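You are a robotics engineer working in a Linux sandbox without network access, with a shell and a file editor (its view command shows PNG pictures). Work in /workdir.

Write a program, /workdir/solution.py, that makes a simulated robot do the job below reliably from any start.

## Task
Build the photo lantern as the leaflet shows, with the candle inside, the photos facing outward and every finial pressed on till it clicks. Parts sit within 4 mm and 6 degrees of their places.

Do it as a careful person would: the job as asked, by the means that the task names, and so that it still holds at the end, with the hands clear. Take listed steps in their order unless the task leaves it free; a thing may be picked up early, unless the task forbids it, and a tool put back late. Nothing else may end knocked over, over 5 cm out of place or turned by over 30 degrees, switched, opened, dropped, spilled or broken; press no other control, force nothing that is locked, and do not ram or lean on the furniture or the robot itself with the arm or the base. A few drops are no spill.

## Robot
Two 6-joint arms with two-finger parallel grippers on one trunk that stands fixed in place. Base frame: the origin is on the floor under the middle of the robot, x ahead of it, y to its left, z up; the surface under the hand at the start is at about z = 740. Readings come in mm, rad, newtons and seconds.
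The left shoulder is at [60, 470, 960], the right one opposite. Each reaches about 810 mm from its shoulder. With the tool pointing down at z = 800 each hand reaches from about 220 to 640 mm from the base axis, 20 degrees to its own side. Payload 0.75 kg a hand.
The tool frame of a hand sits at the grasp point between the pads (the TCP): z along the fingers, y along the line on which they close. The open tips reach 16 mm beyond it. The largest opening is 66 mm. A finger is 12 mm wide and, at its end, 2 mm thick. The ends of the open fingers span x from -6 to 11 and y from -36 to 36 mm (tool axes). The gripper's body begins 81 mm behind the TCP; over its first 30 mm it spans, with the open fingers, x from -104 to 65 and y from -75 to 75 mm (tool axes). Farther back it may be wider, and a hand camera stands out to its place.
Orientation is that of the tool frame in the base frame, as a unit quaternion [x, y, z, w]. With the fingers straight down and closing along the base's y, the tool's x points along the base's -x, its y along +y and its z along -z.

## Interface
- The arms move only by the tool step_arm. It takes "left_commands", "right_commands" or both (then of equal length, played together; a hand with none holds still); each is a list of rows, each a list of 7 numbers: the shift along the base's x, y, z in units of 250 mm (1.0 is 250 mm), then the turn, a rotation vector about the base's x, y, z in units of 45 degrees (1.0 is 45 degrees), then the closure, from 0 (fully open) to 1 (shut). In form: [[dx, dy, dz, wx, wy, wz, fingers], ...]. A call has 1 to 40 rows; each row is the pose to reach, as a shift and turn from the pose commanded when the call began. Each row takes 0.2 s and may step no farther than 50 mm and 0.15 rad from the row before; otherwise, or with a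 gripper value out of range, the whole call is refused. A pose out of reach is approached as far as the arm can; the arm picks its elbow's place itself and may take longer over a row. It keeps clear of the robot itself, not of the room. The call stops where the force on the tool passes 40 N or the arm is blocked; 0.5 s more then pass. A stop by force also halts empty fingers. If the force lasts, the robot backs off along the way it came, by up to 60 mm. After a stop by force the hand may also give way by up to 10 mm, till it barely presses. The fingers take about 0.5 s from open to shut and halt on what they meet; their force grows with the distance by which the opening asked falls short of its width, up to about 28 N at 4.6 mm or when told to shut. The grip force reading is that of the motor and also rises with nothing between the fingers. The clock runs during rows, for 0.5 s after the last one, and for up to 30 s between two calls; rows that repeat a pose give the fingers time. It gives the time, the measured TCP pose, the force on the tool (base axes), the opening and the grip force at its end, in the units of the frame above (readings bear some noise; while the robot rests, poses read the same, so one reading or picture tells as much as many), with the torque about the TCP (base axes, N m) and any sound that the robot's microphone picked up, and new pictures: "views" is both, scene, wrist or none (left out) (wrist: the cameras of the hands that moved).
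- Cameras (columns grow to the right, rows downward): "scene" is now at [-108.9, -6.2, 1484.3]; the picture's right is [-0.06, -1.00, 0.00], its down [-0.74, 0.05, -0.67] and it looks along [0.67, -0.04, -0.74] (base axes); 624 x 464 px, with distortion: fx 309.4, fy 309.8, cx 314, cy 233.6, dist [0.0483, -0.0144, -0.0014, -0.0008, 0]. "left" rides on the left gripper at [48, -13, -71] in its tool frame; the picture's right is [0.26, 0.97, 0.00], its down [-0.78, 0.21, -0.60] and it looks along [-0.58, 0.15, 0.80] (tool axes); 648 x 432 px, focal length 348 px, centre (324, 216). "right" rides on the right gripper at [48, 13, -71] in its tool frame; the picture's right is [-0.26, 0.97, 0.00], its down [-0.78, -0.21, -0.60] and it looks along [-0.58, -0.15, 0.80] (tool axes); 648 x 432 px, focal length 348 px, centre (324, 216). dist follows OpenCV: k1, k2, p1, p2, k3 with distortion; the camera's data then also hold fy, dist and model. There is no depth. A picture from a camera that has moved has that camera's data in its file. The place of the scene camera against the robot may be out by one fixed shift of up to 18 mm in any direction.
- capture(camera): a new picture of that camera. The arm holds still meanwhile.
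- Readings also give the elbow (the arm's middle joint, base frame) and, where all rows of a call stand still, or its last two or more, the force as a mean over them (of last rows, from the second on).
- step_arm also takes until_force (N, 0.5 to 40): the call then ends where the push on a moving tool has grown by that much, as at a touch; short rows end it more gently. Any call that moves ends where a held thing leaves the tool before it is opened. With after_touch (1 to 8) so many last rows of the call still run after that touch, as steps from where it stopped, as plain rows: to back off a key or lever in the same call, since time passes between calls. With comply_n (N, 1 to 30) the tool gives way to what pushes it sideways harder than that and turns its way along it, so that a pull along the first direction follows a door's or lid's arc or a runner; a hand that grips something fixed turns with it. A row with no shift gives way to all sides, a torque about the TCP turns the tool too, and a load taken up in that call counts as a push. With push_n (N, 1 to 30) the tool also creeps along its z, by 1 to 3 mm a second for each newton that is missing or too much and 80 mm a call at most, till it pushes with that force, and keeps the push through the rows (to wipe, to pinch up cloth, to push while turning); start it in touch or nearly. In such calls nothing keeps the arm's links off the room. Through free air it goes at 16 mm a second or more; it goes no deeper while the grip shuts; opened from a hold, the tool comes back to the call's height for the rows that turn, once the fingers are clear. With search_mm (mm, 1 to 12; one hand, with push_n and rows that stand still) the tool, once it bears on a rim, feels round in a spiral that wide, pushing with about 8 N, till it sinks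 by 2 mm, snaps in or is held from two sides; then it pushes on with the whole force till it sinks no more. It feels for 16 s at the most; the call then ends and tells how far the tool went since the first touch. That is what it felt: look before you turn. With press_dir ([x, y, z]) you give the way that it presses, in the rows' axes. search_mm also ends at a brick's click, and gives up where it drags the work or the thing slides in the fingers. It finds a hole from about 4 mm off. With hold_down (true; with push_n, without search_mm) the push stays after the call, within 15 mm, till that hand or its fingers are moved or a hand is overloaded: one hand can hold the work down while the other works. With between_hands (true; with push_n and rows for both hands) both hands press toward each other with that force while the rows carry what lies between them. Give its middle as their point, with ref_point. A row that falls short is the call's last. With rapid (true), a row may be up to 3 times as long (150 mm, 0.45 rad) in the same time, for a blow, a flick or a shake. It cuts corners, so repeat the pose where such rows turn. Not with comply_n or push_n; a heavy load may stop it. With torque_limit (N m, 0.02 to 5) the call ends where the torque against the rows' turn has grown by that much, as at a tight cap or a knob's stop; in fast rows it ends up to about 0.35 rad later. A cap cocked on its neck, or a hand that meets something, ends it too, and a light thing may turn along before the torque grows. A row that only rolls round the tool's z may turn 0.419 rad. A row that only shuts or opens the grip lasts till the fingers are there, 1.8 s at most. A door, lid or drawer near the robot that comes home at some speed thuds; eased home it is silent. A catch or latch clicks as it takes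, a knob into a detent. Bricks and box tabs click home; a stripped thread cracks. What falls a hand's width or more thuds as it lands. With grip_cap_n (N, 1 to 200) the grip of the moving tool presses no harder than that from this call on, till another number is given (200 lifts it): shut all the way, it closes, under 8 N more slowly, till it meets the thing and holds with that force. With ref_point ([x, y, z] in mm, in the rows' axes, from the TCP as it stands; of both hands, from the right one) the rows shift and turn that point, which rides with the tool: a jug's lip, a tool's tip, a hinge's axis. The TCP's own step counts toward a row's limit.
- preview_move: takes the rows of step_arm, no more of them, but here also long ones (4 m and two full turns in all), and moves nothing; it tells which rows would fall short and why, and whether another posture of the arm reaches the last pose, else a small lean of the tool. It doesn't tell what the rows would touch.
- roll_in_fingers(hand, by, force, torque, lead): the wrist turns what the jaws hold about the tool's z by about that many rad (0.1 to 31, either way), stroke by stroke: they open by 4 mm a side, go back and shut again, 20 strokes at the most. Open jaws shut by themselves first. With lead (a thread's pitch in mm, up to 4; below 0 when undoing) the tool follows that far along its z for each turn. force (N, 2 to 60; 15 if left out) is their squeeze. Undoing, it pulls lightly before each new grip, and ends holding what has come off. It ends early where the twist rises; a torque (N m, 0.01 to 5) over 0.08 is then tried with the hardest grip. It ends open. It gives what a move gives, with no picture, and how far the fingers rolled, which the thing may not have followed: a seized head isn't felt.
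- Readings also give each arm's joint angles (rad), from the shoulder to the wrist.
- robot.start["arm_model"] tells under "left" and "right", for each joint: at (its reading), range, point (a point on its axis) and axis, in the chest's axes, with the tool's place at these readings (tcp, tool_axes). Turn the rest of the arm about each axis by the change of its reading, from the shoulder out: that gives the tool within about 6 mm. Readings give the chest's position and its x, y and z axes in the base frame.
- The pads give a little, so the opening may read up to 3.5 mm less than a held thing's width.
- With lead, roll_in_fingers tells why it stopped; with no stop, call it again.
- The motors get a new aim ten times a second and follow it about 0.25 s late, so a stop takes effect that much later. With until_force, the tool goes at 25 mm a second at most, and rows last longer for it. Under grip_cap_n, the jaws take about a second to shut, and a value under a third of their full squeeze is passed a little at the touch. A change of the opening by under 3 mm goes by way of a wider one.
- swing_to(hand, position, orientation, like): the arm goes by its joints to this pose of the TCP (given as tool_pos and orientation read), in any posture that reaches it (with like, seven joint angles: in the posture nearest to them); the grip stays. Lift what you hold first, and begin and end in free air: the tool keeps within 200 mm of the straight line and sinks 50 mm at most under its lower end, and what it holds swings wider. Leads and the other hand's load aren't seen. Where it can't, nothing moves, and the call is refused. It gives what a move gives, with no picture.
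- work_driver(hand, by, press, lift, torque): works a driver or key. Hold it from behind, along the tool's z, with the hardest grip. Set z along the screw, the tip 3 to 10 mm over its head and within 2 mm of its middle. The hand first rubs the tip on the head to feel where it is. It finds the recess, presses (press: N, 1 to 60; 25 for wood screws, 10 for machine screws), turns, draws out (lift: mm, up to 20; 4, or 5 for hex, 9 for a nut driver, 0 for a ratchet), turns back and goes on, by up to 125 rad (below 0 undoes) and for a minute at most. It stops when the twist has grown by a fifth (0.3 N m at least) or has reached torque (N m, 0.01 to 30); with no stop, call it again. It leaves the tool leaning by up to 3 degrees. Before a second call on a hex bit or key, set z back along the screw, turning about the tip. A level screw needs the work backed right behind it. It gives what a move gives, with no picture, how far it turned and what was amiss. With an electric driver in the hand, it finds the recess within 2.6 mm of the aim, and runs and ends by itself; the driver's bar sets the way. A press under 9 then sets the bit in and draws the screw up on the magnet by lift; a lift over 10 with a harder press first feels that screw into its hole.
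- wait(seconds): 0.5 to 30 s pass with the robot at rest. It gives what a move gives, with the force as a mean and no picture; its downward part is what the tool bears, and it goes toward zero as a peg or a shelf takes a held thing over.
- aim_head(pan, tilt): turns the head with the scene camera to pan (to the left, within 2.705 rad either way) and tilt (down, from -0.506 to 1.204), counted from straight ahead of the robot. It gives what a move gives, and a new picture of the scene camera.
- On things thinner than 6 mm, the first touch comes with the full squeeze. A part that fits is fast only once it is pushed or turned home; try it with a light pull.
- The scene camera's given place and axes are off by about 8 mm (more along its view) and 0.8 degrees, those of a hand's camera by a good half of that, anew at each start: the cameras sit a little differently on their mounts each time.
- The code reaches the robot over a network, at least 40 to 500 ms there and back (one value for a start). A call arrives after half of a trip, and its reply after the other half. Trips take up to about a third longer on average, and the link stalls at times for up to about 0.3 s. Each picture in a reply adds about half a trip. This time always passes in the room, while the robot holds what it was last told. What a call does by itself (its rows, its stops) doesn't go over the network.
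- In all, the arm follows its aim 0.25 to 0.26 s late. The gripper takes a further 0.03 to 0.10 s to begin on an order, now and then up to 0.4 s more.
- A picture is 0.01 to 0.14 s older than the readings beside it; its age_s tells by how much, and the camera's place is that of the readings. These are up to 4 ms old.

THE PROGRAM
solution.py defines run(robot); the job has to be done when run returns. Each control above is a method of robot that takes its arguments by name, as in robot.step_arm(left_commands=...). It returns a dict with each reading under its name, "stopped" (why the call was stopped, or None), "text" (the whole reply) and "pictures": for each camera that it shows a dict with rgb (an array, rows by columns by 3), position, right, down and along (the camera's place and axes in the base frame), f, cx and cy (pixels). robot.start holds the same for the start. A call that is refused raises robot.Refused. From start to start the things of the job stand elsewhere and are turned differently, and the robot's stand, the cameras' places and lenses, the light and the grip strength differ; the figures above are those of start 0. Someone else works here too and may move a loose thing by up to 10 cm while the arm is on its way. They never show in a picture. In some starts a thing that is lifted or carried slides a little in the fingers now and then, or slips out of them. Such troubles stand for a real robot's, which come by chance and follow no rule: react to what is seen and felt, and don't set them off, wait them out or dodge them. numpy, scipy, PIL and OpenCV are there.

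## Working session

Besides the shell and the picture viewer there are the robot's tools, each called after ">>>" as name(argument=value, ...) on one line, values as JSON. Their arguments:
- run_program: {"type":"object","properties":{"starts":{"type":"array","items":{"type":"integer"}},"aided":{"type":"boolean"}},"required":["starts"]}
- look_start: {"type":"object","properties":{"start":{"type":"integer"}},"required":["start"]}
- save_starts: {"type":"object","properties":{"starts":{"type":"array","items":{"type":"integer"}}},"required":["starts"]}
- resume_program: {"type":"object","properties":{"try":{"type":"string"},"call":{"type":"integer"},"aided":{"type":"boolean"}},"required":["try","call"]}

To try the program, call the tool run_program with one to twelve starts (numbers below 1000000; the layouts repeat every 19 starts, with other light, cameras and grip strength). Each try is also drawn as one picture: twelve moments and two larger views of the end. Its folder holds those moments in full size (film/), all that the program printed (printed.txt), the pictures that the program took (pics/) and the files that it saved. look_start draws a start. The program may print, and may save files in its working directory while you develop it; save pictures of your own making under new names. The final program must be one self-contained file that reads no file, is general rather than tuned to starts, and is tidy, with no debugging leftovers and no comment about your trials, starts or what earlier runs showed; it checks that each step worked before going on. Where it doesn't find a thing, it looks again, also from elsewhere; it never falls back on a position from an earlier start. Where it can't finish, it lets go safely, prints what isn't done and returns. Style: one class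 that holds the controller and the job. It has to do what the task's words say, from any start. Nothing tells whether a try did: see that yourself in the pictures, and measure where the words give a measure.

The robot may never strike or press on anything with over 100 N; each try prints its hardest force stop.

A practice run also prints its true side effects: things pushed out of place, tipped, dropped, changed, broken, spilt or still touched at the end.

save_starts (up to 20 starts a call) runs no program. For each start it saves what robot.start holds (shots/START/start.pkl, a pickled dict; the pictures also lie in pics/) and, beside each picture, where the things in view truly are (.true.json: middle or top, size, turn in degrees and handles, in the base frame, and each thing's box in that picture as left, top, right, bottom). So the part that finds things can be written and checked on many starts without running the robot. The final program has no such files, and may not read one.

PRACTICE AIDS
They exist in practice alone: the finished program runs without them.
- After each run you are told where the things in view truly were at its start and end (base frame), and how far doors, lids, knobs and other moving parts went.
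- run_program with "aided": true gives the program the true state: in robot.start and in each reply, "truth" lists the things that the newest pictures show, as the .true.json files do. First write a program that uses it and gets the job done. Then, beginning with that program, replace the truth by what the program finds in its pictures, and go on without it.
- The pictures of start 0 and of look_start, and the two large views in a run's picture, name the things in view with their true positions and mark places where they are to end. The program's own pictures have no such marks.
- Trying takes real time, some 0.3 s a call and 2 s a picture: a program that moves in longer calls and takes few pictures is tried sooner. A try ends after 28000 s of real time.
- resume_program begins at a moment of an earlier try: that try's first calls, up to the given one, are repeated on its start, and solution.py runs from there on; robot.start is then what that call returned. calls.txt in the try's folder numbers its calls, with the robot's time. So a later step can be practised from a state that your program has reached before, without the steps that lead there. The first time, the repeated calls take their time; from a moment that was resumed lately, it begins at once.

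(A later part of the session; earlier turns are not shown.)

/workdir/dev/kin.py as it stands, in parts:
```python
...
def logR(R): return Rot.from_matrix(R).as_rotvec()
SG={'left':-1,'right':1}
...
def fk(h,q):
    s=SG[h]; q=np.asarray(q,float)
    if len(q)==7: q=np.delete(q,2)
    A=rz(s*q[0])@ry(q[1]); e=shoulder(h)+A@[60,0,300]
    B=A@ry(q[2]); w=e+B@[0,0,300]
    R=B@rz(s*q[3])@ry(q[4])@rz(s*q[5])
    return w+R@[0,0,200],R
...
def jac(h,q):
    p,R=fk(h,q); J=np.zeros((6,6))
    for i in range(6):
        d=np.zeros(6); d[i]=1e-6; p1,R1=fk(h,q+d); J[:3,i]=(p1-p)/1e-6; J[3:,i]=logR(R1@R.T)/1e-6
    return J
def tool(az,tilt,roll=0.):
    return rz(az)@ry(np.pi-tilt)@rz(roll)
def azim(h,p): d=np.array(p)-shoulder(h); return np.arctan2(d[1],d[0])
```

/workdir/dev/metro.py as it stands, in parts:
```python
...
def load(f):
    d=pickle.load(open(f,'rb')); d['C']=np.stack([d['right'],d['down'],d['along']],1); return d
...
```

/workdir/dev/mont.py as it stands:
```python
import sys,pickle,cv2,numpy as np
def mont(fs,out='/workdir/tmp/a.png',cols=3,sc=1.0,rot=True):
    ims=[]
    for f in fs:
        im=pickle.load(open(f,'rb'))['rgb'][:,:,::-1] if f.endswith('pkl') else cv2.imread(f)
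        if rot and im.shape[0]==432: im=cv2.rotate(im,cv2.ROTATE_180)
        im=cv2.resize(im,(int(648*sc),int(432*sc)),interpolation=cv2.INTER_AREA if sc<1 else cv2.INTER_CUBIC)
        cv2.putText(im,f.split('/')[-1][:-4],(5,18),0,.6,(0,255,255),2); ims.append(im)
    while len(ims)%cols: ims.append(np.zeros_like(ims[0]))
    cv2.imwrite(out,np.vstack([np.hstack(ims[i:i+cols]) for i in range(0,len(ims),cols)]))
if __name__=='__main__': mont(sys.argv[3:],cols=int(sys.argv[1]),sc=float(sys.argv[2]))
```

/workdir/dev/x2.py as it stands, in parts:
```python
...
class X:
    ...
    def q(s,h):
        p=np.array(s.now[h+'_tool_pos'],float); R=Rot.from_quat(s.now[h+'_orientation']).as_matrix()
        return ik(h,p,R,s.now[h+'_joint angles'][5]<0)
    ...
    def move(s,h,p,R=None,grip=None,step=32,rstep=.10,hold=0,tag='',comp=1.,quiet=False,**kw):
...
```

>>> run_program(starts=[10], aided=true)

```text
start 10: the program ran to its end; ended at 137 s after 60 calls; force stops 0; side effects: lantern sunset slide is still touched; picture: runs/008_start10/film.png
truly, at the start (base frame, mm): lantern base middle [377.0, -22.0, 752.0], turned -168.0 degrees; lantern pillar middle [592.0, 315.0, 813.0], turned -100.0 degrees; lantern pillar middle [585.0, 272.0, 813.0], turned -100.0 degrees; lantern pillar middle [578.0, 228.0, 813.0], turned -100.0 degrees; lantern pillar middle [571.0, 185.0, 813.0], turned -100.0 degrees; lantern pillar middle [563.0, 141.0, 813.0], turned -100.0 degrees; lantern pillar middle [556.0, 98.0, 813.0], turned -100.0 degrees; battery candle middle [401.0, -218.0, 774.0], turned -114.0 degrees; lantern top middle [388.0, 232.0, 753.0], turned -113.0 degrees; blue photo slide middle [456.0, -408.0, 809.0], turned -89.0 degrees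; orange photo slide middle [459.0, -318.0, 809.0], turned -89.0 degrees; green photo slide middle [532.0, -497.0, 809.0], turned -89.0 degrees; blue photo slide middle [534.0, -317.0, 809.0], turned -89.0 degrees; orange photo slide middle [457.0, -498.0, 809.0], turned -89.0 degrees; green photo slide middle [535.0, -407.0, 809.0], turned -89.0 degrees; gold finial middle [354.0, -376.0, 752.0], turned 144.0 degrees
truly, at the end (base frame, mm): lantern base middle [377.0, -22.0, 752.0], turned -169.0 degrees; lantern pillar middle [592.0, 315.0, 813.0], turned -100.0 degrees; lantern pillar middle [375.0, 117.0, 746.0], turned 59.0 degrees; lantern pillar middle [458.0, -6.0, 812.0], turned -127.0 degrees; lantern pillar middle [571.0, 185.0, 813.0], turned -100.0 degrees; lantern pillar middle [563.0, 141.0, 813.0], turned -100.0 degrees; lantern pillar middle [556.0, 98.0, 813.0], turned -100.0 degrees; battery candle middle [401.0, -218.0, 774.0], turned -114.0 degrees; lantern top middle [388.0, 232.0, 753.0], turned -113.0 degrees; blue photo slide middle [456.0, -408.0, 809.0], turned -89.0 degrees; orange photo slide middle [445.0, -119.0, 982.0], turned -57.0 degrees; green photo slide middle [532.0, -497.0, 809.0], turned -89.0 degrees; blue photo slide middle [534.0, -317.0, 809.0], turned -89.0 degrees; orange photo slide middle [457.0, -498.0, 809.0], turned -89.0 degrees; green photo slide middle [535.0, -407.0, 809.0], turned -89.0 degrees; gold finial middle [354.0, -376.0, 752.0], turned 144.0 degrees
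.8, -5.9] op 10.6 None t 66.2
lift left [585. 272. 990.] err [ 5.69 -1.04  2.99] [ 0.01 -0.62  0.45] F [1.4, 0.1, -4.4] op 10.6 None t 68.2
 left [402.34  55.99 993.5 ] err [-0.52 -0.75  8.06] [-0.5  -0.42  0.06] F [-6.7, 8.0, -2.3] op 10.6 None t 71.2
over left [402.34  55.99 874.34] err [-0.33  1.84  5.07] [-0.44 -0.19  0.39] F [-0.8, -1.4, 3.0] op 10.6 None t 73.0
over left [402.34  55.99 864.34] err [ 0.63  0.87 -0.84] [-0.15  0.01  0.49] F [-1.5, 0.6, 3.1] op 10.6 None t 74.4
over left [402.34  55.99 864.34] err [-1.24  1.86 -3.54] [ 0.42  0.48 -0.2 ] F [-6.0, 8.2, 0.8] op 10.6 None t 75.7
over left [402.34  55.99 864.34] err [ 0.17  0.04 -1.27] [ 0.21  0.03 -0.28] F [-0.5, 2.9, -3.7] op 10.6 None t 76.9
over left [402.34  55.99 864.34] err [-0.01  0.04 -2.54] [ 0.14 -0.19 -0.22] F [7.6, -8.8, -2.4] op 10.6 None t 78.2
   >> ["left joints allow a turn about the tool's z of: [2.967, -2.967]", 'the left tool went since the first touch: [-2.2, 0.2, -3.5]']
[ 0.2  -3.24 -4.28] [5.3, -2.7, 11.7] 97.6
grip left 26.6 0.0 [392.12  53.24 843.67]
 left [392.12  53.24 943.67] err [ -1.21   0.62 -15.45] [ 1.22  0.85 -0.01] F [0.8, -1.3, -5.4] op 26.6 None t 103.0
 left [ 330.  400. 1000.] err [-0.3  -1.78 12.33] [ 0.26 -0.99  0.43] F [6.1, -3.3, 1.3] op 26.6 None t 106.5
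spre right [ 439. -318.  920.] err [-1.69 -1.65 -4.79] [-0.23  0.7  -0.  ] F [-8.1, -4.4, -1.9] op 66.0 None t 108.7
sat right [ 461. -318.  872.] err [-0.19  2.23  2.01] [-0.27 -0.17  0.12] F [-9.0, -2.6, 7.5] op 66.0 None t 111.5
sat right [ 461. -318.  872.] err [ 1.93  0.5  -1.74] [ 0.5  -0.26 -0.34] F [0.8, 2.4, 3.5] op 66.0 None t 112.8
sat right [ 461. -318.  872.] err [ 0.48 -1.34 -3.11] [-0.12  0.2  -0.08] F [8.4, 2.8, -3.6] op 66.0 None t 114.0
sat right [ 461. -318.  872.] err [-1.99 -2.21 -2.2 ] [-0.35  0.65 -0.11] F [5.0, 0.9, -4.4] op 66.0 None t 115.3
grip right 62.8 33.0 [ 459.02 -319.5   870.51]
lift right [ 461. -318.  930.] err [-0.83  1.09 -2.15] [ 0.12  0.49 -0.37] F [-0.8, -0.1, -6.2] op 62.8 None t 121.0
lift right [ 461. -318. 1020.] err [1.65 2.24 0.81] [ 0.22 -0.01  0.3 ] F [-0.5, 1.0, -5.8] op 62.8 None t 123.7
lift right [ 430. -100. 1040.] err [3.03 1.34 0.26] [0.6  1.77 0.3 ] F [-6.9, -5.6, -3.0] op 62.8 None t 127.3
 left [370.82 -47.33 996.63] err [ 1.51  2.88 -7.81] [0.28 0.32 0.22] F [-6.1, 13.7, -2.8] op 26.6 None t 132.1
lift right [ 430. -100. 1040.] err [ 16.98 -16.74   2.12] [-1.14 -0.92 -1.41] F [7.1, -4.3, 6.1] op 62.8 None t 135.4
real 177.46561646461487
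```

```bash
cd /workdir; R=runs/008_start10; grep -A3 -B2 '>>' $R/printed.txt | head -8; python3 dev/mont.py 3 .9 $R/{a12,b12,c12,a72,b72,s1,s4,s5,s6}.pkl
```

```text
over left [457.21  -4.95 865.43] err [-0.33  0.18 -3.06] [0.13 0.38 0.11] F [-1.8, 2.0, -2.5] op 10.8 None t 25.6
over left [457.21  -4.95 865.43] err [ 0.06  0.35 -4.53] [0.03 0.15 0.11] F [10.2, -12.0, -1.3] op 10.8 None t 26.9
   >> ["left joints allow a turn about the tool's z of: [2.967, -2.967]", 'the left tool went since the first touch: [-4.3, 3.7, -2.8]']
[ -1.62   0.66 -21.67] [-3.1, 5.4, 9.9] 47.8
grip left 26.7 0.0 [450.71   0.57 822.78]
 left [450.71   0.57 922.78] err [ -3.86   1.16 -19.85] [ 1.05  1.67 -0.16] F [1.0, -2.6, -5.6] op 26.7 None t 53.2
--
over left [402.34  55.99 864.34] err [ 0.17  0.04 -1.27] [ 0.21  0.03 -0.28] F [-0.5, 2.9, -3.7] op 10.6 None t 76.9
```

View /workdir/tmp/a.png

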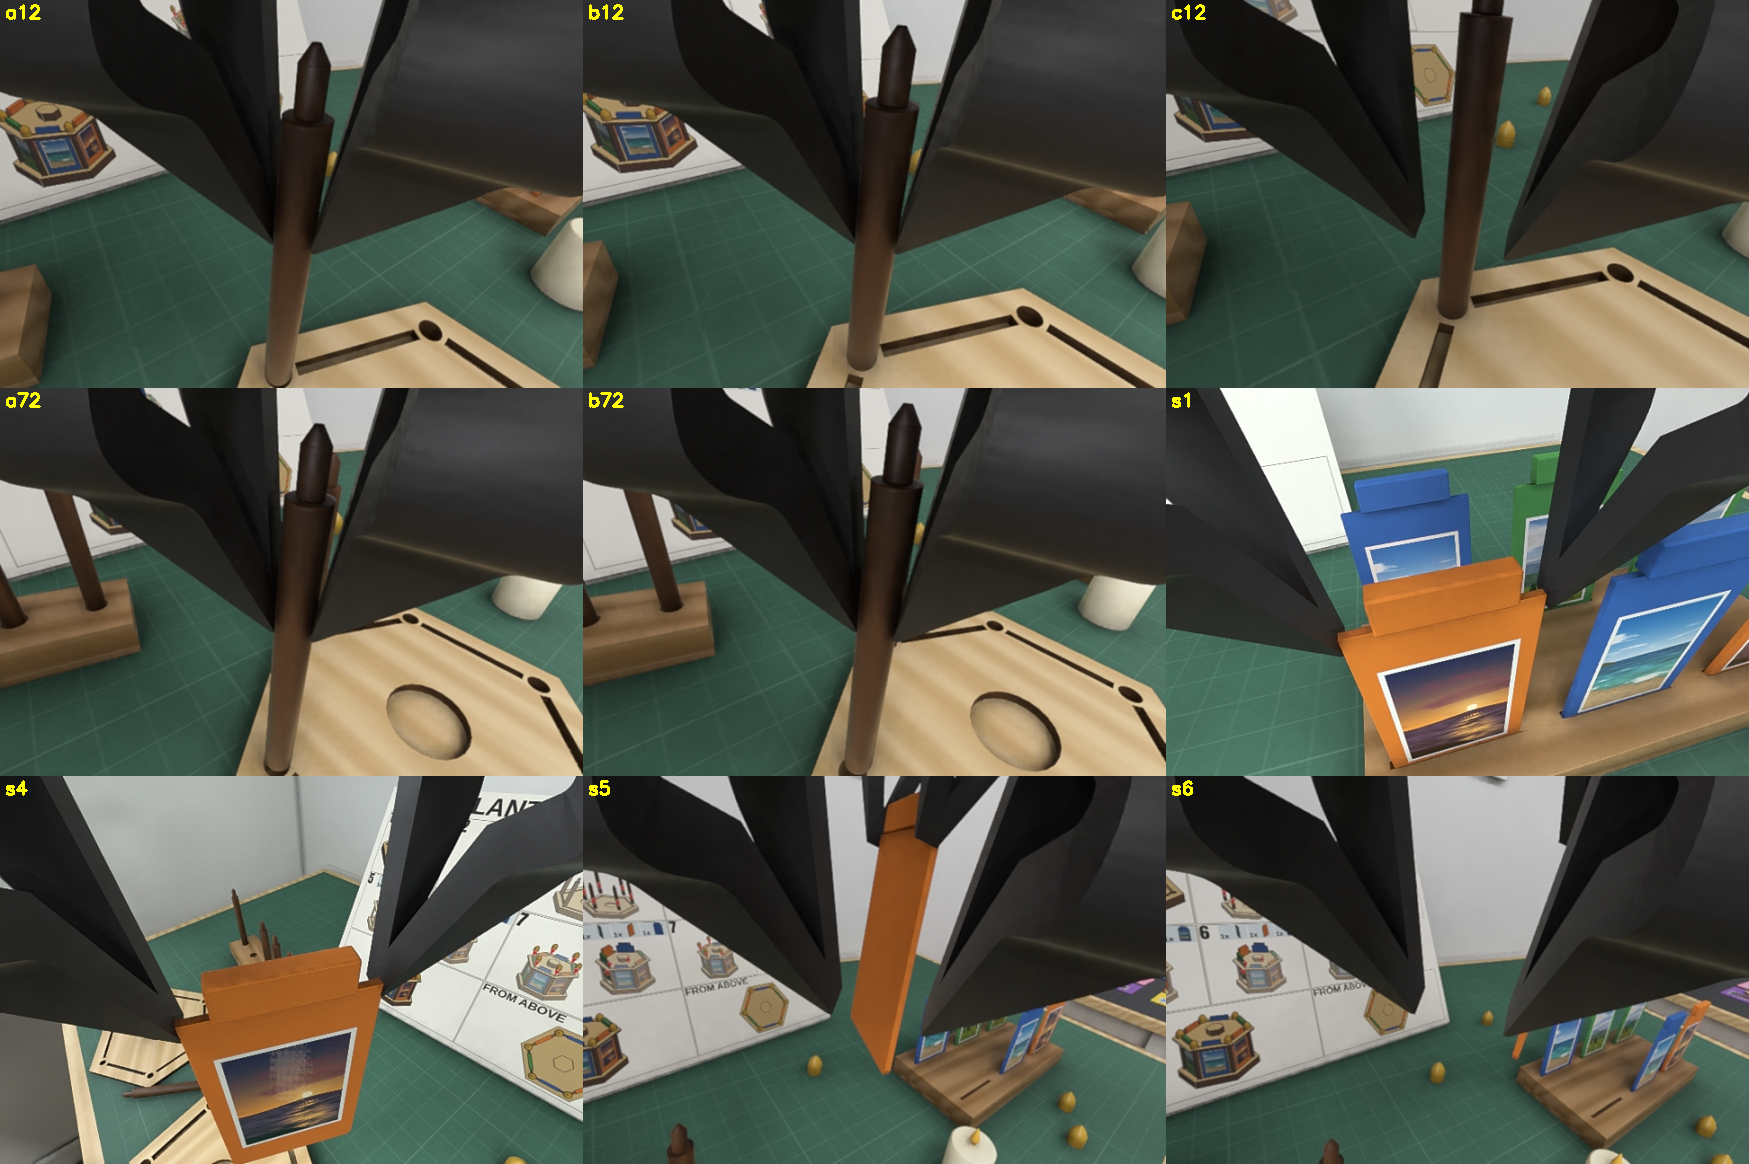

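```bash
cd /workdir
cat dev/kin.py dev/x2.py > solution.py; cat >> solution.py <<'E'
def run(robot):
    x=X(robot); t0=time.time(); log=[]
    for h in SG:
        p=np.array([450,-130*SG[h],960],float)
        x.move(h,p,tool(azim(h,p),np.radians(20)),grip=1)
    Q={h:x.q(h)+x.a[h].u for h in SG}
    def go(j,ds,tag):
        rows={}
        for h in SG:
            p0,R0=fk(h,Q[h]); rr=[]
            for d in ds:
                p1,R1=fk(h,Q[h]+np.eye(6)[j]*d*1e-3); rr.append([float(v) for v in np.r_[(p1-p0)/250,logR(R1@R0.T)/(np.pi/4),1]])
            Q[h]=Q[h]+np.eye(6)[j]*ds[-1]*1e-3; rows[h+'_commands']=rr
        x.now=robot.step_arm(**rows)
        log.append(dict(j=j,ds=ds,tag=tag,Q={h:Q[h].copy() for h in SG},state={k:v for k,v in x.now.items() if k not in('pictures','truth')}))
    for j,play in ((0,4),(1,11),(2,7),(3,4),(4,3)):
        go(j,[30],'big')
        for i in range(14): go(j,[.7],'ramp')
        go(j,[-play],'centre')
        for a in (1,1.3,1.6,2,2.5,-1,-1.3,-1.6,-2,-2.5,2,-2): go(j,[a*play,0],'pulse')
    pickle.dump(log,open('id.pkl','wb')); print('real',time.time()-t0)
E
```

```text
(no output)
```

>>> run_program(starts=[10,7])

```text
start 10: the program ran to its end; ended at 199 s after 142 calls; force stops 0; side effects: none; picture: runs/009_start10/film.png
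truly, at the start (base frame, mm): lantern base middle [377.0, -22.0, 752.0], turned -168.0 degrees; lantern pillar middle [592.0, 315.0, 813.0], turned -100.0 degrees; lantern pillar middle [585.0, 272.0, 813.0], turned -100.0 degrees; lantern pillar middle [578.0, 228.0, 813.0], turned -100.0 degrees; lantern pillar middle [571.0, 185.0, 813.0], turned -100.0 degrees; lantern pillar middle [563.0, 141.0, 813.0], turned -100.0 degrees; lantern pillar middle [556.0, 98.0, 813.0], turned -100.0 degrees; battery candle middle [401.0, -218.0, 774.0], turned -114.0 degrees; lantern top middle [388.0, 232.0, 753.0], turned -113.0 degrees; blue photo slide middle [456.0, -408.0, 809.0], turned -89.0 degrees; orange photo slide middle [459.0, -318.0, 809.0], turned -89.0 degrees; green photo slide middle [532.0, -497.0, 809.0], turned -89.0 degrees; blue photo slide middle [534.0, -317.0, 809.0], turned -89.0 degrees; orange photo slide middle [457.0, -498.0, 809.0], turned -89.0 degrees; green photo slide middle [535.0, -407.0, 809.0], turned -89.0 degrees; gold finial middle [354.0, -376.0, 752.0], turned 144.0 degrees
truly, at the end (base frame, mm): lantern base middle [377.0, -22.0, 752.0], turned -168.0 degrees; lantern pillar middle [592.0, 315.0, 813.0], turned -100.0 degrees; lantern pillar middle [585.0, 272.0, 813.0], turned -100.0 degrees; lantern pillar middle [578.0, 228.0, 813.0], turned -100.0 degrees; lantern pillar middle [571.0, 185.0, 813.0], turned -100.0 degrees; lantern pillar middle [563.0, 141.0, 813.0], turned -100.0 degrees; lantern pillar middle [556.0, 98.0, 813.0], turned -100.0 degrees; battery candle middle [401.0, -218.0, 774.0], turned -114.0 degrees; lantern top middle [388.0, 232.0, 753.0], turned -113.0 degrees; blue photo slide middle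 [456.0, -408.0, 809.0], turned -89.0 degrees; orange photo slide middle [459.0, -318.0, 809.0], turned -89.0 degrees; green photo slide middle [532.0, -497.0, 809.0], turned -89.0 degrees; blue photo slide middle [534.0, -317.0, 809.0], turned -89.0 degrees; orange photo slide middle [457.0, -498.0, 809.0], turned -89.0 degrees; green photo slide middle [535.0, -407.0, 809.0], turned -89.0 degrees; gold finial middle [354.0, -376.0, 752.0], turned 144.0 degrees
 left [450. 130. 960.] err [-0.6  2.8 -2.6] [-0.18  1.89  0.04] F [0.4, -1.8, 3.0] op 0.1 None t 2.5
 right [ 450. -130.  960.] err [-1.1 -1.7 -5.8] [-0.05  0.82 -0.04] F [-8.4, -7.6, -0.9] op 0.0 None t 5.3
real 167.7196934223175

start 7: the program ran to its end; ended at 127 s after 142 calls; force stops 0; side effects: none; picture: runs/009_start7/film.png
truly, at the start (base frame, mm): lantern base middle [522.0, -64.0, 752.0], turned 176.0 degrees; lantern pillar middle [546.0, 343.0, 813.0], turned -88.0 degrees; lantern pillar middle [547.0, 299.0, 813.0], turned -88.0 degrees; lantern pillar middle [548.0, 255.0, 813.0], turned -88.0 degrees; lantern pillar middle [549.0, 211.0, 813.0], turned -88.0 degrees; lantern pillar middle [551.0, 167.0, 813.0], turned -88.0 degrees; lantern pillar middle [552.0, 123.0, 813.0], turned -88.0 degrees; battery candle middle [302.0, -115.0, 774.0], turned 160.0 degrees; lantern top middle [365.0, 277.0, 753.0], turned 166.0 degrees; blue photo slide middle [437.0, -345.0, 809.0], turned -90.0 degrees; orange photo slide middle [442.0, -255.0, 809.0], turned -90.0 degrees; green photo slide middle [512.0, -435.0, 809.0], turned -90.0 degrees; blue photo slide middle [517.0, -255.0, 809.0], turned -90.0 degrees; orange photo slide middle [437.0, -435.0, 809.0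], turned -90.0 degrees; green photo slide middle [517.0, -345.0, 809.0], turned -90.0 degrees; gold finial middle [380.0, -552.0, 752.0], turned 133.0 degrees
truly, at the end (base frame, mm): lantern base middle [522.0, -64.0, 752.0], turned 176.0 degrees; lantern pillar middle [546.0, 343.0, 813.0], turned -88.0 degrees; lantern pillar middle [547.0, 299.0, 813.0], turned -88.0 degrees; lantern pillar middle [548.0, 255.0, 813.0], turned -88.0 degrees; lantern pillar middle [549.0, 211.0, 813.0], turned -88.0 degrees; lantern pillar middle [551.0, 167.0, 813.0], turned -88.0 degrees; lantern pillar middle [552.0, 123.0, 813.0], turned -88.0 degrees; battery candle middle [302.0, -115.0, 774.0], turned 160.0 degrees; lantern top middle [365.0, 277.0, 753.0], turned 166.0 degrees; blue photo slide middle [437.0, -345.0, 809.0], turned -90.0 degrees; orange photo slide middle [442.0, -255.0, 809.0], turned -90.0 degrees; green photo slide middle [512.0, -435.0, 809.0], turned -90.0 degrees; blue photo slide middle [517.0, -255.0, 809.0], turned -90.0 degrees; orange photo slide middle [437.0, -435.0, 809.0], turned -90.0 degrees; green photo slide middle [517.0, -345.0, 809.0], turned -90.0 degrees; gold finial middle [380.0, -552.0, 752.0], turned 133.0 degrees
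 left [450. 130. 960.] err [-3.6  4.5 -1.9] [-0.03  1.57 -0.05] F [0.3, -0.6, 5.0] op 0.0 None t 2.2
 right [ 450. -130.  960.] err [-1.9 -2.8 -5.4] [-0.17  0.89 -0.16] F [-9.5, -8.2, -1.8] op 0.0 None t 4.5
real 120.01101422309875
```

```bash
cd /workdir; cat > tmp/m5.py <<'E'
import sys,glob; sys.path.insert(0,'/workdir/dev')
from metro import *
np.set_printoptions(linewidth=220,suppress=True,precision=1)
for f in sorted(glob.glob('runs/009*/id.pkl')):
  L=pickle.load(open(f,'rb'))
  for h in SG:
    print(f,h); out={}
    for a,b in zip(L,L[1:]):
        j=b['j']; J=jac(h,b['Q'][h])[:3,j]; dp=np.array(b['state'][h+'_tool_pos'])-a['state'][h+'_tool_pos']
        al=dp@J/np.linalg.norm(J); off=np.linalg.norm(dp-al*J/np.linalg.norm(J))
        out.setdefault((j,b['tag']),[]).append(f'{al/np.linalg.norm(J)*1e3:.1f}'+(f'({off:.1f})' if off>.45 else ''))
    for k,v in out.items():
        if k[1] in('ramp','pulse'): print(' ',k,' '.join(v))
E
python3 tmp/m5.py
```

```text
runs/009_start10/id.pkl left
  (0, 'ramp') 0.1 0.0 0.1 0.3 0.1 1.0(0.6) 0.1 1.1 1.0 0.4 1.7 0.1 0.1 2.6
  (0, 'pulse') -1.1 0.0 0.8 0.4 2.0(1.0) -0.1 -2.1 -0.8 -1.4 -2.2 3.9(1.0) -2.3
  (1, 'ramp') 5.3 0.2 0.4 0.4 1.2 0.4 6.5(1.1) -0.2 0.2 0.0 -0.2 0.2 0.2 -0.1(0.7)
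  (1, 'pulse') 0.2 1.4(0.9) 0.0 4.6(1.1) 0.7(1.2) -1.8 0.1(0.9) -3.5 -0.6 -4.5(0.7) 7.8(0.6) -4.9
  (2, 'ramp') 1.6 0.7 0.3 1.6 0.3 0.4 2.7(1.4) -0.1 0.0 0.1 0.0 0.1 -0.1 0.1
  (2, 'pulse') -1.4 -3.6(0.7) 6.7 -0.7 -1.6 -6.3 -5.9 0.5 2.2 -2.4 9.2 -9.4(0.8)
  (3, 'ramp') 0.7 0.3 0.4 -0.4 -0.0 0.4 12.3 0.4 -0.0 -0.1 0.0 -0.0 -0.1 0.0
  (3, 'pulse') 0.0 -0.3(0.6) 0.0 0.5 0.0 -0.6 0.3 -7.8 0.3 0.1(0.7) 6.5 -0.4
  (4, 'ramp') 1.4 -0.1 -0.8 -1.0 0.0 0.1 0.8 0.5 0.3 0.5 0.0 0.5 1.1 0.4
  (4, 'pulse') 0.4 0.4 0.0 4.3 3.2 0.2 -0.8 -0.1 -8.4 0.4 0.0 2.5
runs/009_start10/id.pkl right
  (0, 'ramp') 0.4 0.2 0.0 0.3 0.3 0.1 0.3 1.8 0.3 0.3 0.3 0.5 1.9 0.1
  (0, 'pulse') 0.1 0.1 0.5 0.3 1.1 -0.0 -0.1 0.0 0.0 -0.4 -0.1 0.0
  (1, 'ramp') 2.5 0.6 0.2 0.2 0.8 2.3 0.4 2.0 1.9 0.4 0.4 0.4 2.5 2.0
  (1, 'pulse') -0.9(1.3) 0.6(0.9) -0.2 0.6 4.5(0.7) -1.2(0.6) -0.4 -3.2(0.8) -1.5(0.8) -3.7(0.8) 9.6(1.1) -3.8
  (2, 'ramp') 1.3 0.5 1.1 0.7 0.0 0.3 0.6 2.5 0.5 0.5 0.4 0.4 0.2 1.6(1.1)
  (2, 'pulse') 0.1(0.6) 1.1 -0.4 1.6 -3.4(1.1) -3.6 -0.9 1.2 -2.7(0.7) 0.4(0.7) 3.1 -2.9
  (3, 'ramp') 0.8 0.0 11.7 0.0 0.0 0.4 -0.5 -0.0 0.4 3.1 0.0 0.4 -0.5 0.0
  (3, 'pulse') -0.5 0.4 0.0 0.0 1.4(1.0) -0.4 0.4 -4.1(0.6) 3.2(0.6) -0.1 1.3 -0.1
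  (4, 'ramp') 0.8 0.4 0.4 0.7 0.0 1.3 7.7(0.6) -0.1 1.0 0.7 0.5 0.0 0.4 0.0
  (4, 'pulse') 0.3 2.5 6.0 -1.6 -1.3 -8.0 0.0 0.3 -0.4 -3.3 9.8 -6.4
runs/009_start7/id.pkl left
  (0, 'ramp') 0.3 0.3 0.6(1.0) 0.1 2.9 0.1 2.5 -0.4 1.0 1.0 1.2 0.6(0.8) 0.1 0.6(1.6)
  (0, 'pulse') 0.0 0.1 0.1 0.3 0.3 0.1 0.1 0.0 -0.4 -0.1 0.0 0.0
  (1, 'ramp') 5.1 1.6(0.8) -0.0 0.2 0.2 -0.0 3.2(1.1) 0.6 0.2 0.7 0.4 0.0 1.1 -0.2(0.5)
  (1, 'pulse') 0.4(0.6) 0.6(0.7) 0.5(1.3) 6.0(0.6) 0.9(0.7) 0.0 -1.1(0.9) -2.8(0.6) -1.4(0.9) -7.8(0.6) 3.4(0.6) -1.6
  (2, 'ramp') 0.8 0.3 0.6 0.3 0.3 -0.2 3.7 0.3 0.4 2.4(1.2) 0.0 0.0 0.1 2.2(1.2)
  (2, 'pulse') -2.2(0.6) 0.7(0.8) 3.4 -1.7 -0.1 -2.2(0.5) -2.2(1.0) -2.5(0.5) -1.6 1.1 6.9 -4.3(0.5)
  (3, 'ramp') 0.8 0.0 0.4 0.0 0.4 12.4 -0.5 -0.4 -0.0 0.0 0.4 -0.9 0.4 0.4
  (3, 'pulse') 0.0 -0.0 0.4 5.1 -0.4 -0.5 0.4 -0.9 0.4 -2.9 4.4(0.7) -2.3(0.5)
  (4, 'ramp') 0.7 0.0 0.1 0.0 0.8 0.8 0.1 0.7 0.4 11.5(0.9) -0.8 2.4 -0.5 -0.8
  (4, 'pulse') 0.0 -0.5 -0.7 -3.5 -0.4 -11.5 6.0(1.4) 3.2 5.0 0.2 4.7 -6.7
runs/009_start7/id.pkl right
  (0, 'ramp') 0.5 0.0 0.1 0.7 0.1 0.4 3.2 0.0 0.1 0.3 0.0 0.1 0.1 1.7(0.7)
  (0, 'pulse') -0.1 0.0 0.4 1.0 0.7 0.3 0.1 0.5(1.4) -0.6 -1.7 0.5 0.3
  (1, 'ramp') 1.1(0.7) 0.2 5.2 0.2 0.2(0.5) 0.4 0.2 2.7 0.4 0.2 3.3 0.0 0.2 0.8
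  (1, 'pulse') -0.3(1.2) 0.5(1.5) -0.5(0.9) 4.3(0.6) -0.8(0.8) 0.2(0.7) -3.1(0.8) -0.6 -4.9(0.8) -1.7(1.0) 12.0 -6.4
  (2, 'ramp') 0.5 0.4 0.4 0.4 2.3 0.3 3.5(0.5) 0.4 0.3 0.7 0.4 0.4 0.1 0.4
  (2, 'pulse') -0.5 0.0 -0.9 3.6(1.0) -1.7(0.7) -5.3 -2.0 1.1 -5.3(0.9) 3.1(0.9) 8.1 -9.7
  (3, 'ramp') 0.4 -0.0 0.4 0.4 12.8 -0.9 -0.0 -0.5 -0.5 0.0 -0.1 0.4 0.0 0.4
  (3, 'pulse') 0.4 6.4 -0.1 0.0 0.3(0.9) -0.5 -0.4 0.0 -4.4 -0.9 6.8 -4.8(1.1)
  (4, 'ramp') 0.8 0.8 17.3 -0.5 -0.3 -0.1 -0.7 0.0 -0.1 0.1 0.0 0.0 0.3 3.2
  (4, 'pulse') -0.7 -0.1 2.8 -0.9 -1.9 0.0 -7.6 1.9 0.0 0.0 0.3 2.0
```

```bash
cd /workdir && ls dev runs && cat dev/kin.py && cat dev/x2.py
```

```text
dev:
base.py
kin.py
metro.py
mont.py
x2.py

runs:
002_start1
003_start0
004_start10
005_start10
006_start10
007_start10
007_start3
007_start5
008_start10
009_start10
009_start7
import numpy as np
from scipy.spatial.transform import Rotation as Rot
DOWN = np.array([[-1.,0,0],[0,1,0],[0,0,-1]])
def rv(v): return Rot.from_rotvec(v).as_matrix()
def rx(a): c,s=np.cos(a),np.sin(a); return np.array([[1,0,0],[0,c,-s],[0,s,c]])
def ry(a): c,s=np.cos(a),np.sin(a); return np.array([[c,0,s],[0,1,0],[-s,0,c]])
def rz(a): c,s=np.cos(a),np.sin(a); return np.array([[c,-s,0],[s,c,0],[0,0,1]])
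def logR(R): return Rot.from_matrix(R).as_rotvec()
SG={'left':-1,'right':1}
def shoulder(h): return np.array([60,-470*SG[h],960.])
def fk(h,q):
    s=SG[h]; q=np.asarray(q,float)
    if len(q)==7: q=np.delete(q,2)
    A=rz(s*q[0])@ry(q[1]); e=shoulder(h)+A@[60,0,300]
    B=A@ry(q[2]); w=e+B@[0,0,300]
    R=B@rz(s*q[3])@ry(q[4])@rz(s*q[5])
    return w+R@[0,0,200],R
def ik(h,p,R,flip=False):
    s=SG[h]; w=p-R@[0,0,200]-shoulder(h)
    d=np.linalg.norm(w); L=np.hypot(60,300); o=np.arctan2(60,300)
    c=(d*d-L*L-300**2)/(2*L*300)
    if abs(c)>1: return None
    b=np.arccos(c); a=np.arctan2(np.hypot(w[0],w[1]),w[2])-np.arctan2(300*np.sin(b),L+300*c)
    az=np.arctan2(w[1],w[0]); M=(rz(az)@ry(a+b)).T@R
    q5=np.arccos(np.clip(M[2,2],-1,1)); q4=np.arctan2(M[1,2],M[0,2]); q6=np.arctan2(M[2,1],-M[2,0])
    if flip: q5=-q5; q4-=np.pi*np.sign(q4); q6-=np.pi*np.sign(q6)
    return np.array([s*az,a-o,b+o,s*q4,q5,s*q6])
def jac(h,q):
    p,R=fk(h,q); J=np.zeros((6,6))
    for i in range(6):
        d=np.zeros(6); d[i]=1e-6; p1,R1=fk(h,q+d); J[:3,i]=(p1-p)/1e-6; J[3:,i]=logR(R1@R.T)/1e-6
    return J
def tool(az,tilt,roll=0.):
    return rz(az)@ry(np.pi-tilt)@rz(roll)
def azim(h,p): d=np.array(p)-shoulder(h); return np.arctan2(d[1],d[0])
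import cv2, pickle, time
from types import SimpleNamespace as NS
np.set_printoptions(linewidth=200,suppress=True,precision=2)
def camC(h):
    sg=1 if h=='left' else -1
    C=np.array([[0.2565*sg,0.9665,0],[-0.7755,0.2057*sg,-0.597],[-0.577,0.153*sg,0.8022]]).T
    u,_,vt=np.linalg.svd(C); return u@vt,np.array([47.8,-12.9*sg,-70.7])
class X:
    def __init__(s,robot):
        s.r=robot; s.now=robot.start; s.log=[]
        s.a={h:NS(cal=np.zeros(15),u=np.zeros(6),play=np.array([3.5,10,6.5,3,2.5,3])*1e-3,grip=0.) for h in SG}
    def q(s,h):
        p=np.array(s.now[h+'_tool_pos'],float); R=Rot.from_quat(s.now[h+'_orientation']).as_matrix()
        return ik(h,p,R,s.now[h+'_joint angles'][5]<0)
    def true(s,h,q):
        c=s.a[h].cal; p,R=fk(h,q+c[:6]); return p+c[6:9],R
    def pose(s,h): return s.true(h,s.q(h))
    def inv(s,h,p,R):
        c=s.a[h].cal; q=ik(h,np.array(p)-c[6:9],R); return None if q is None else q-c[:6]
    def cam(s,h,pose=None):
        p,R=pose or s.pose(h); C,c=camC(h); k=s.a[h].cal; return p+R@(c+k[12:]),R@rv(k[9:12])@C
    def move(s,h,p,R=None,grip=None,step=32,rstep=.10,hold=0,tag='',comp=1.,quiet=False,**kw):
        a=s.a[h]; q0=s.q(h); p0,R0=s.true(h,q0); p=np.array(p,float)
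        if R is None: R=a.R
        a.R=R
        if grip is not None: a.grip=grip
        w=logR(R@R0.T); n=int(max(1,np.ceil(np.linalg.norm(p-p0)/step),np.ceil(np.linalg.norm(w)/rstep)))
        qs=[s.inv(h,p0+(p-p0)*i/n,rv(w*i/n)@R0) for i in range(1,n+1)]
        if any(q is None for q in qs): print('UNREACHABLE',tag,p); return
        pc,Rc=fk(h,q0+a.u); rows=[]; qp=q0; u=a.u.copy()
        for q in qs:
            d=q-qp; u=np.clip(u+d*4*comp,-a.play,a.play); qp=q
            p1,R1=fk(h,q+u); rows.append([float(v) for v in np.r_[(p1-pc)/250,logR(R1@Rc.T)/(np.pi/4),a.grip]])
        rows+=[rows[-1]]*hold
        s.now=s.r.step_arm(**{h+'_commands':rows},**kw)
        q1=s.q(h); raw=q+u-q1
        s.log.append(dict(h=h,tag=tag,q0=q0,q1=q1,qd=q,u0=a.u.copy(),u=u,state={k:v for k,v in s.now.items() if k not in('pictures','truth')}))
        a.u=np.clip(raw,-a.play,a.play)
        p1,R1=s.true(h,q1)
        for k in s.now:
            if 'reach' in k or 'sound' in k or 'felt' in k or 'search' in k: print('!!',k,s.now[k])
        if not quiet: print(tag,h,p,'err',p1-p,np.degrees(logR(R1@R.T)),'F',s.now[h+'_contact_force'],'op',s.now[h+'_opening'],s.now['stopped'],'t',s.now['clock'])
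        return s.now
    def settle(s,h,p,R=None,tol=.4,n=4,**kw):
        for i in range(n):
            if s.move(h,p,R,**kw) is None: return
            if np.linalg.norm(s.pose(h)[0]-p)<tol: break
    def fingers(s,h,g,**kw):
        s.a[h].grip=g; s.now=s.r.step_arm(**{h+'_commands':[[0,0,0,0,0,0,float(g)]]*2},**kw)
        print('grip',h,s.now[h+'_opening'],s.now[h+'_gripper_force'],s.pose(h)[0])
    def snap(s,h,name):
        o=s.r.capture(camera=h); d=dict(o['pictures'][h]); d['state']={k:v for k,v in s.now.items() if k not in('pictures','truth')}; d['truth']=o.get('truth'); d['hand']=h
        if h in SG: d['cam']=s.cam(h); d['poses']={g:s.pose(g) for g in SG}
        pickle.dump(d,open(name+'.pkl','wb')); return d
    def view(s,h,target,dist,az,tilt,roll=0,px=(324,120)):
        R=tool(az,np.radians(tilt),np.radians(roll)); c,C=s.cam(h,(np.zeros(3),R))
        d=C@np.array([(px[0]-324)/348,(px[1]-216)/348,1]); d/=np.linalg.norm(d)
        return np.array(target)-d*dist-c,R
    def save(s): pickle.dump(s.log,open('log.pkl','wb'))
def cal10(x):
    x.a['left'].cal=np.r_[np.radians([-1.35,.1,.1,3.46,3.86,3.42]),10.4,2.3,1,np.radians([-.15,.53,-.08]),-.1,1.9,3.6]
    x.a['right'].cal=np.r_[np.radians([.98,0,.1,-1.27,.08,-1.22]),3.5,-1,1.3,np.radians([.12,-.23,.02]),6.3,-1.9,-.3]
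CAL_left=[-0.02119, -0.002, 0.00161, 0.06531, 0.0662, 0.06035, 11.37742, 3.59382, 0.44392, -0.00143, 0.00882, -0.00137, -0.065, 1.8065, 3.80169]
CAL_right=[0.01373, 0.00081, 0.00215, -0.0248, 0.0019, -0.02412, 3.35272, -0.43233, 1.57727, 0.00244, -0.0036, 0.0003, 6.54946, -2.19245, -0.90584]
```

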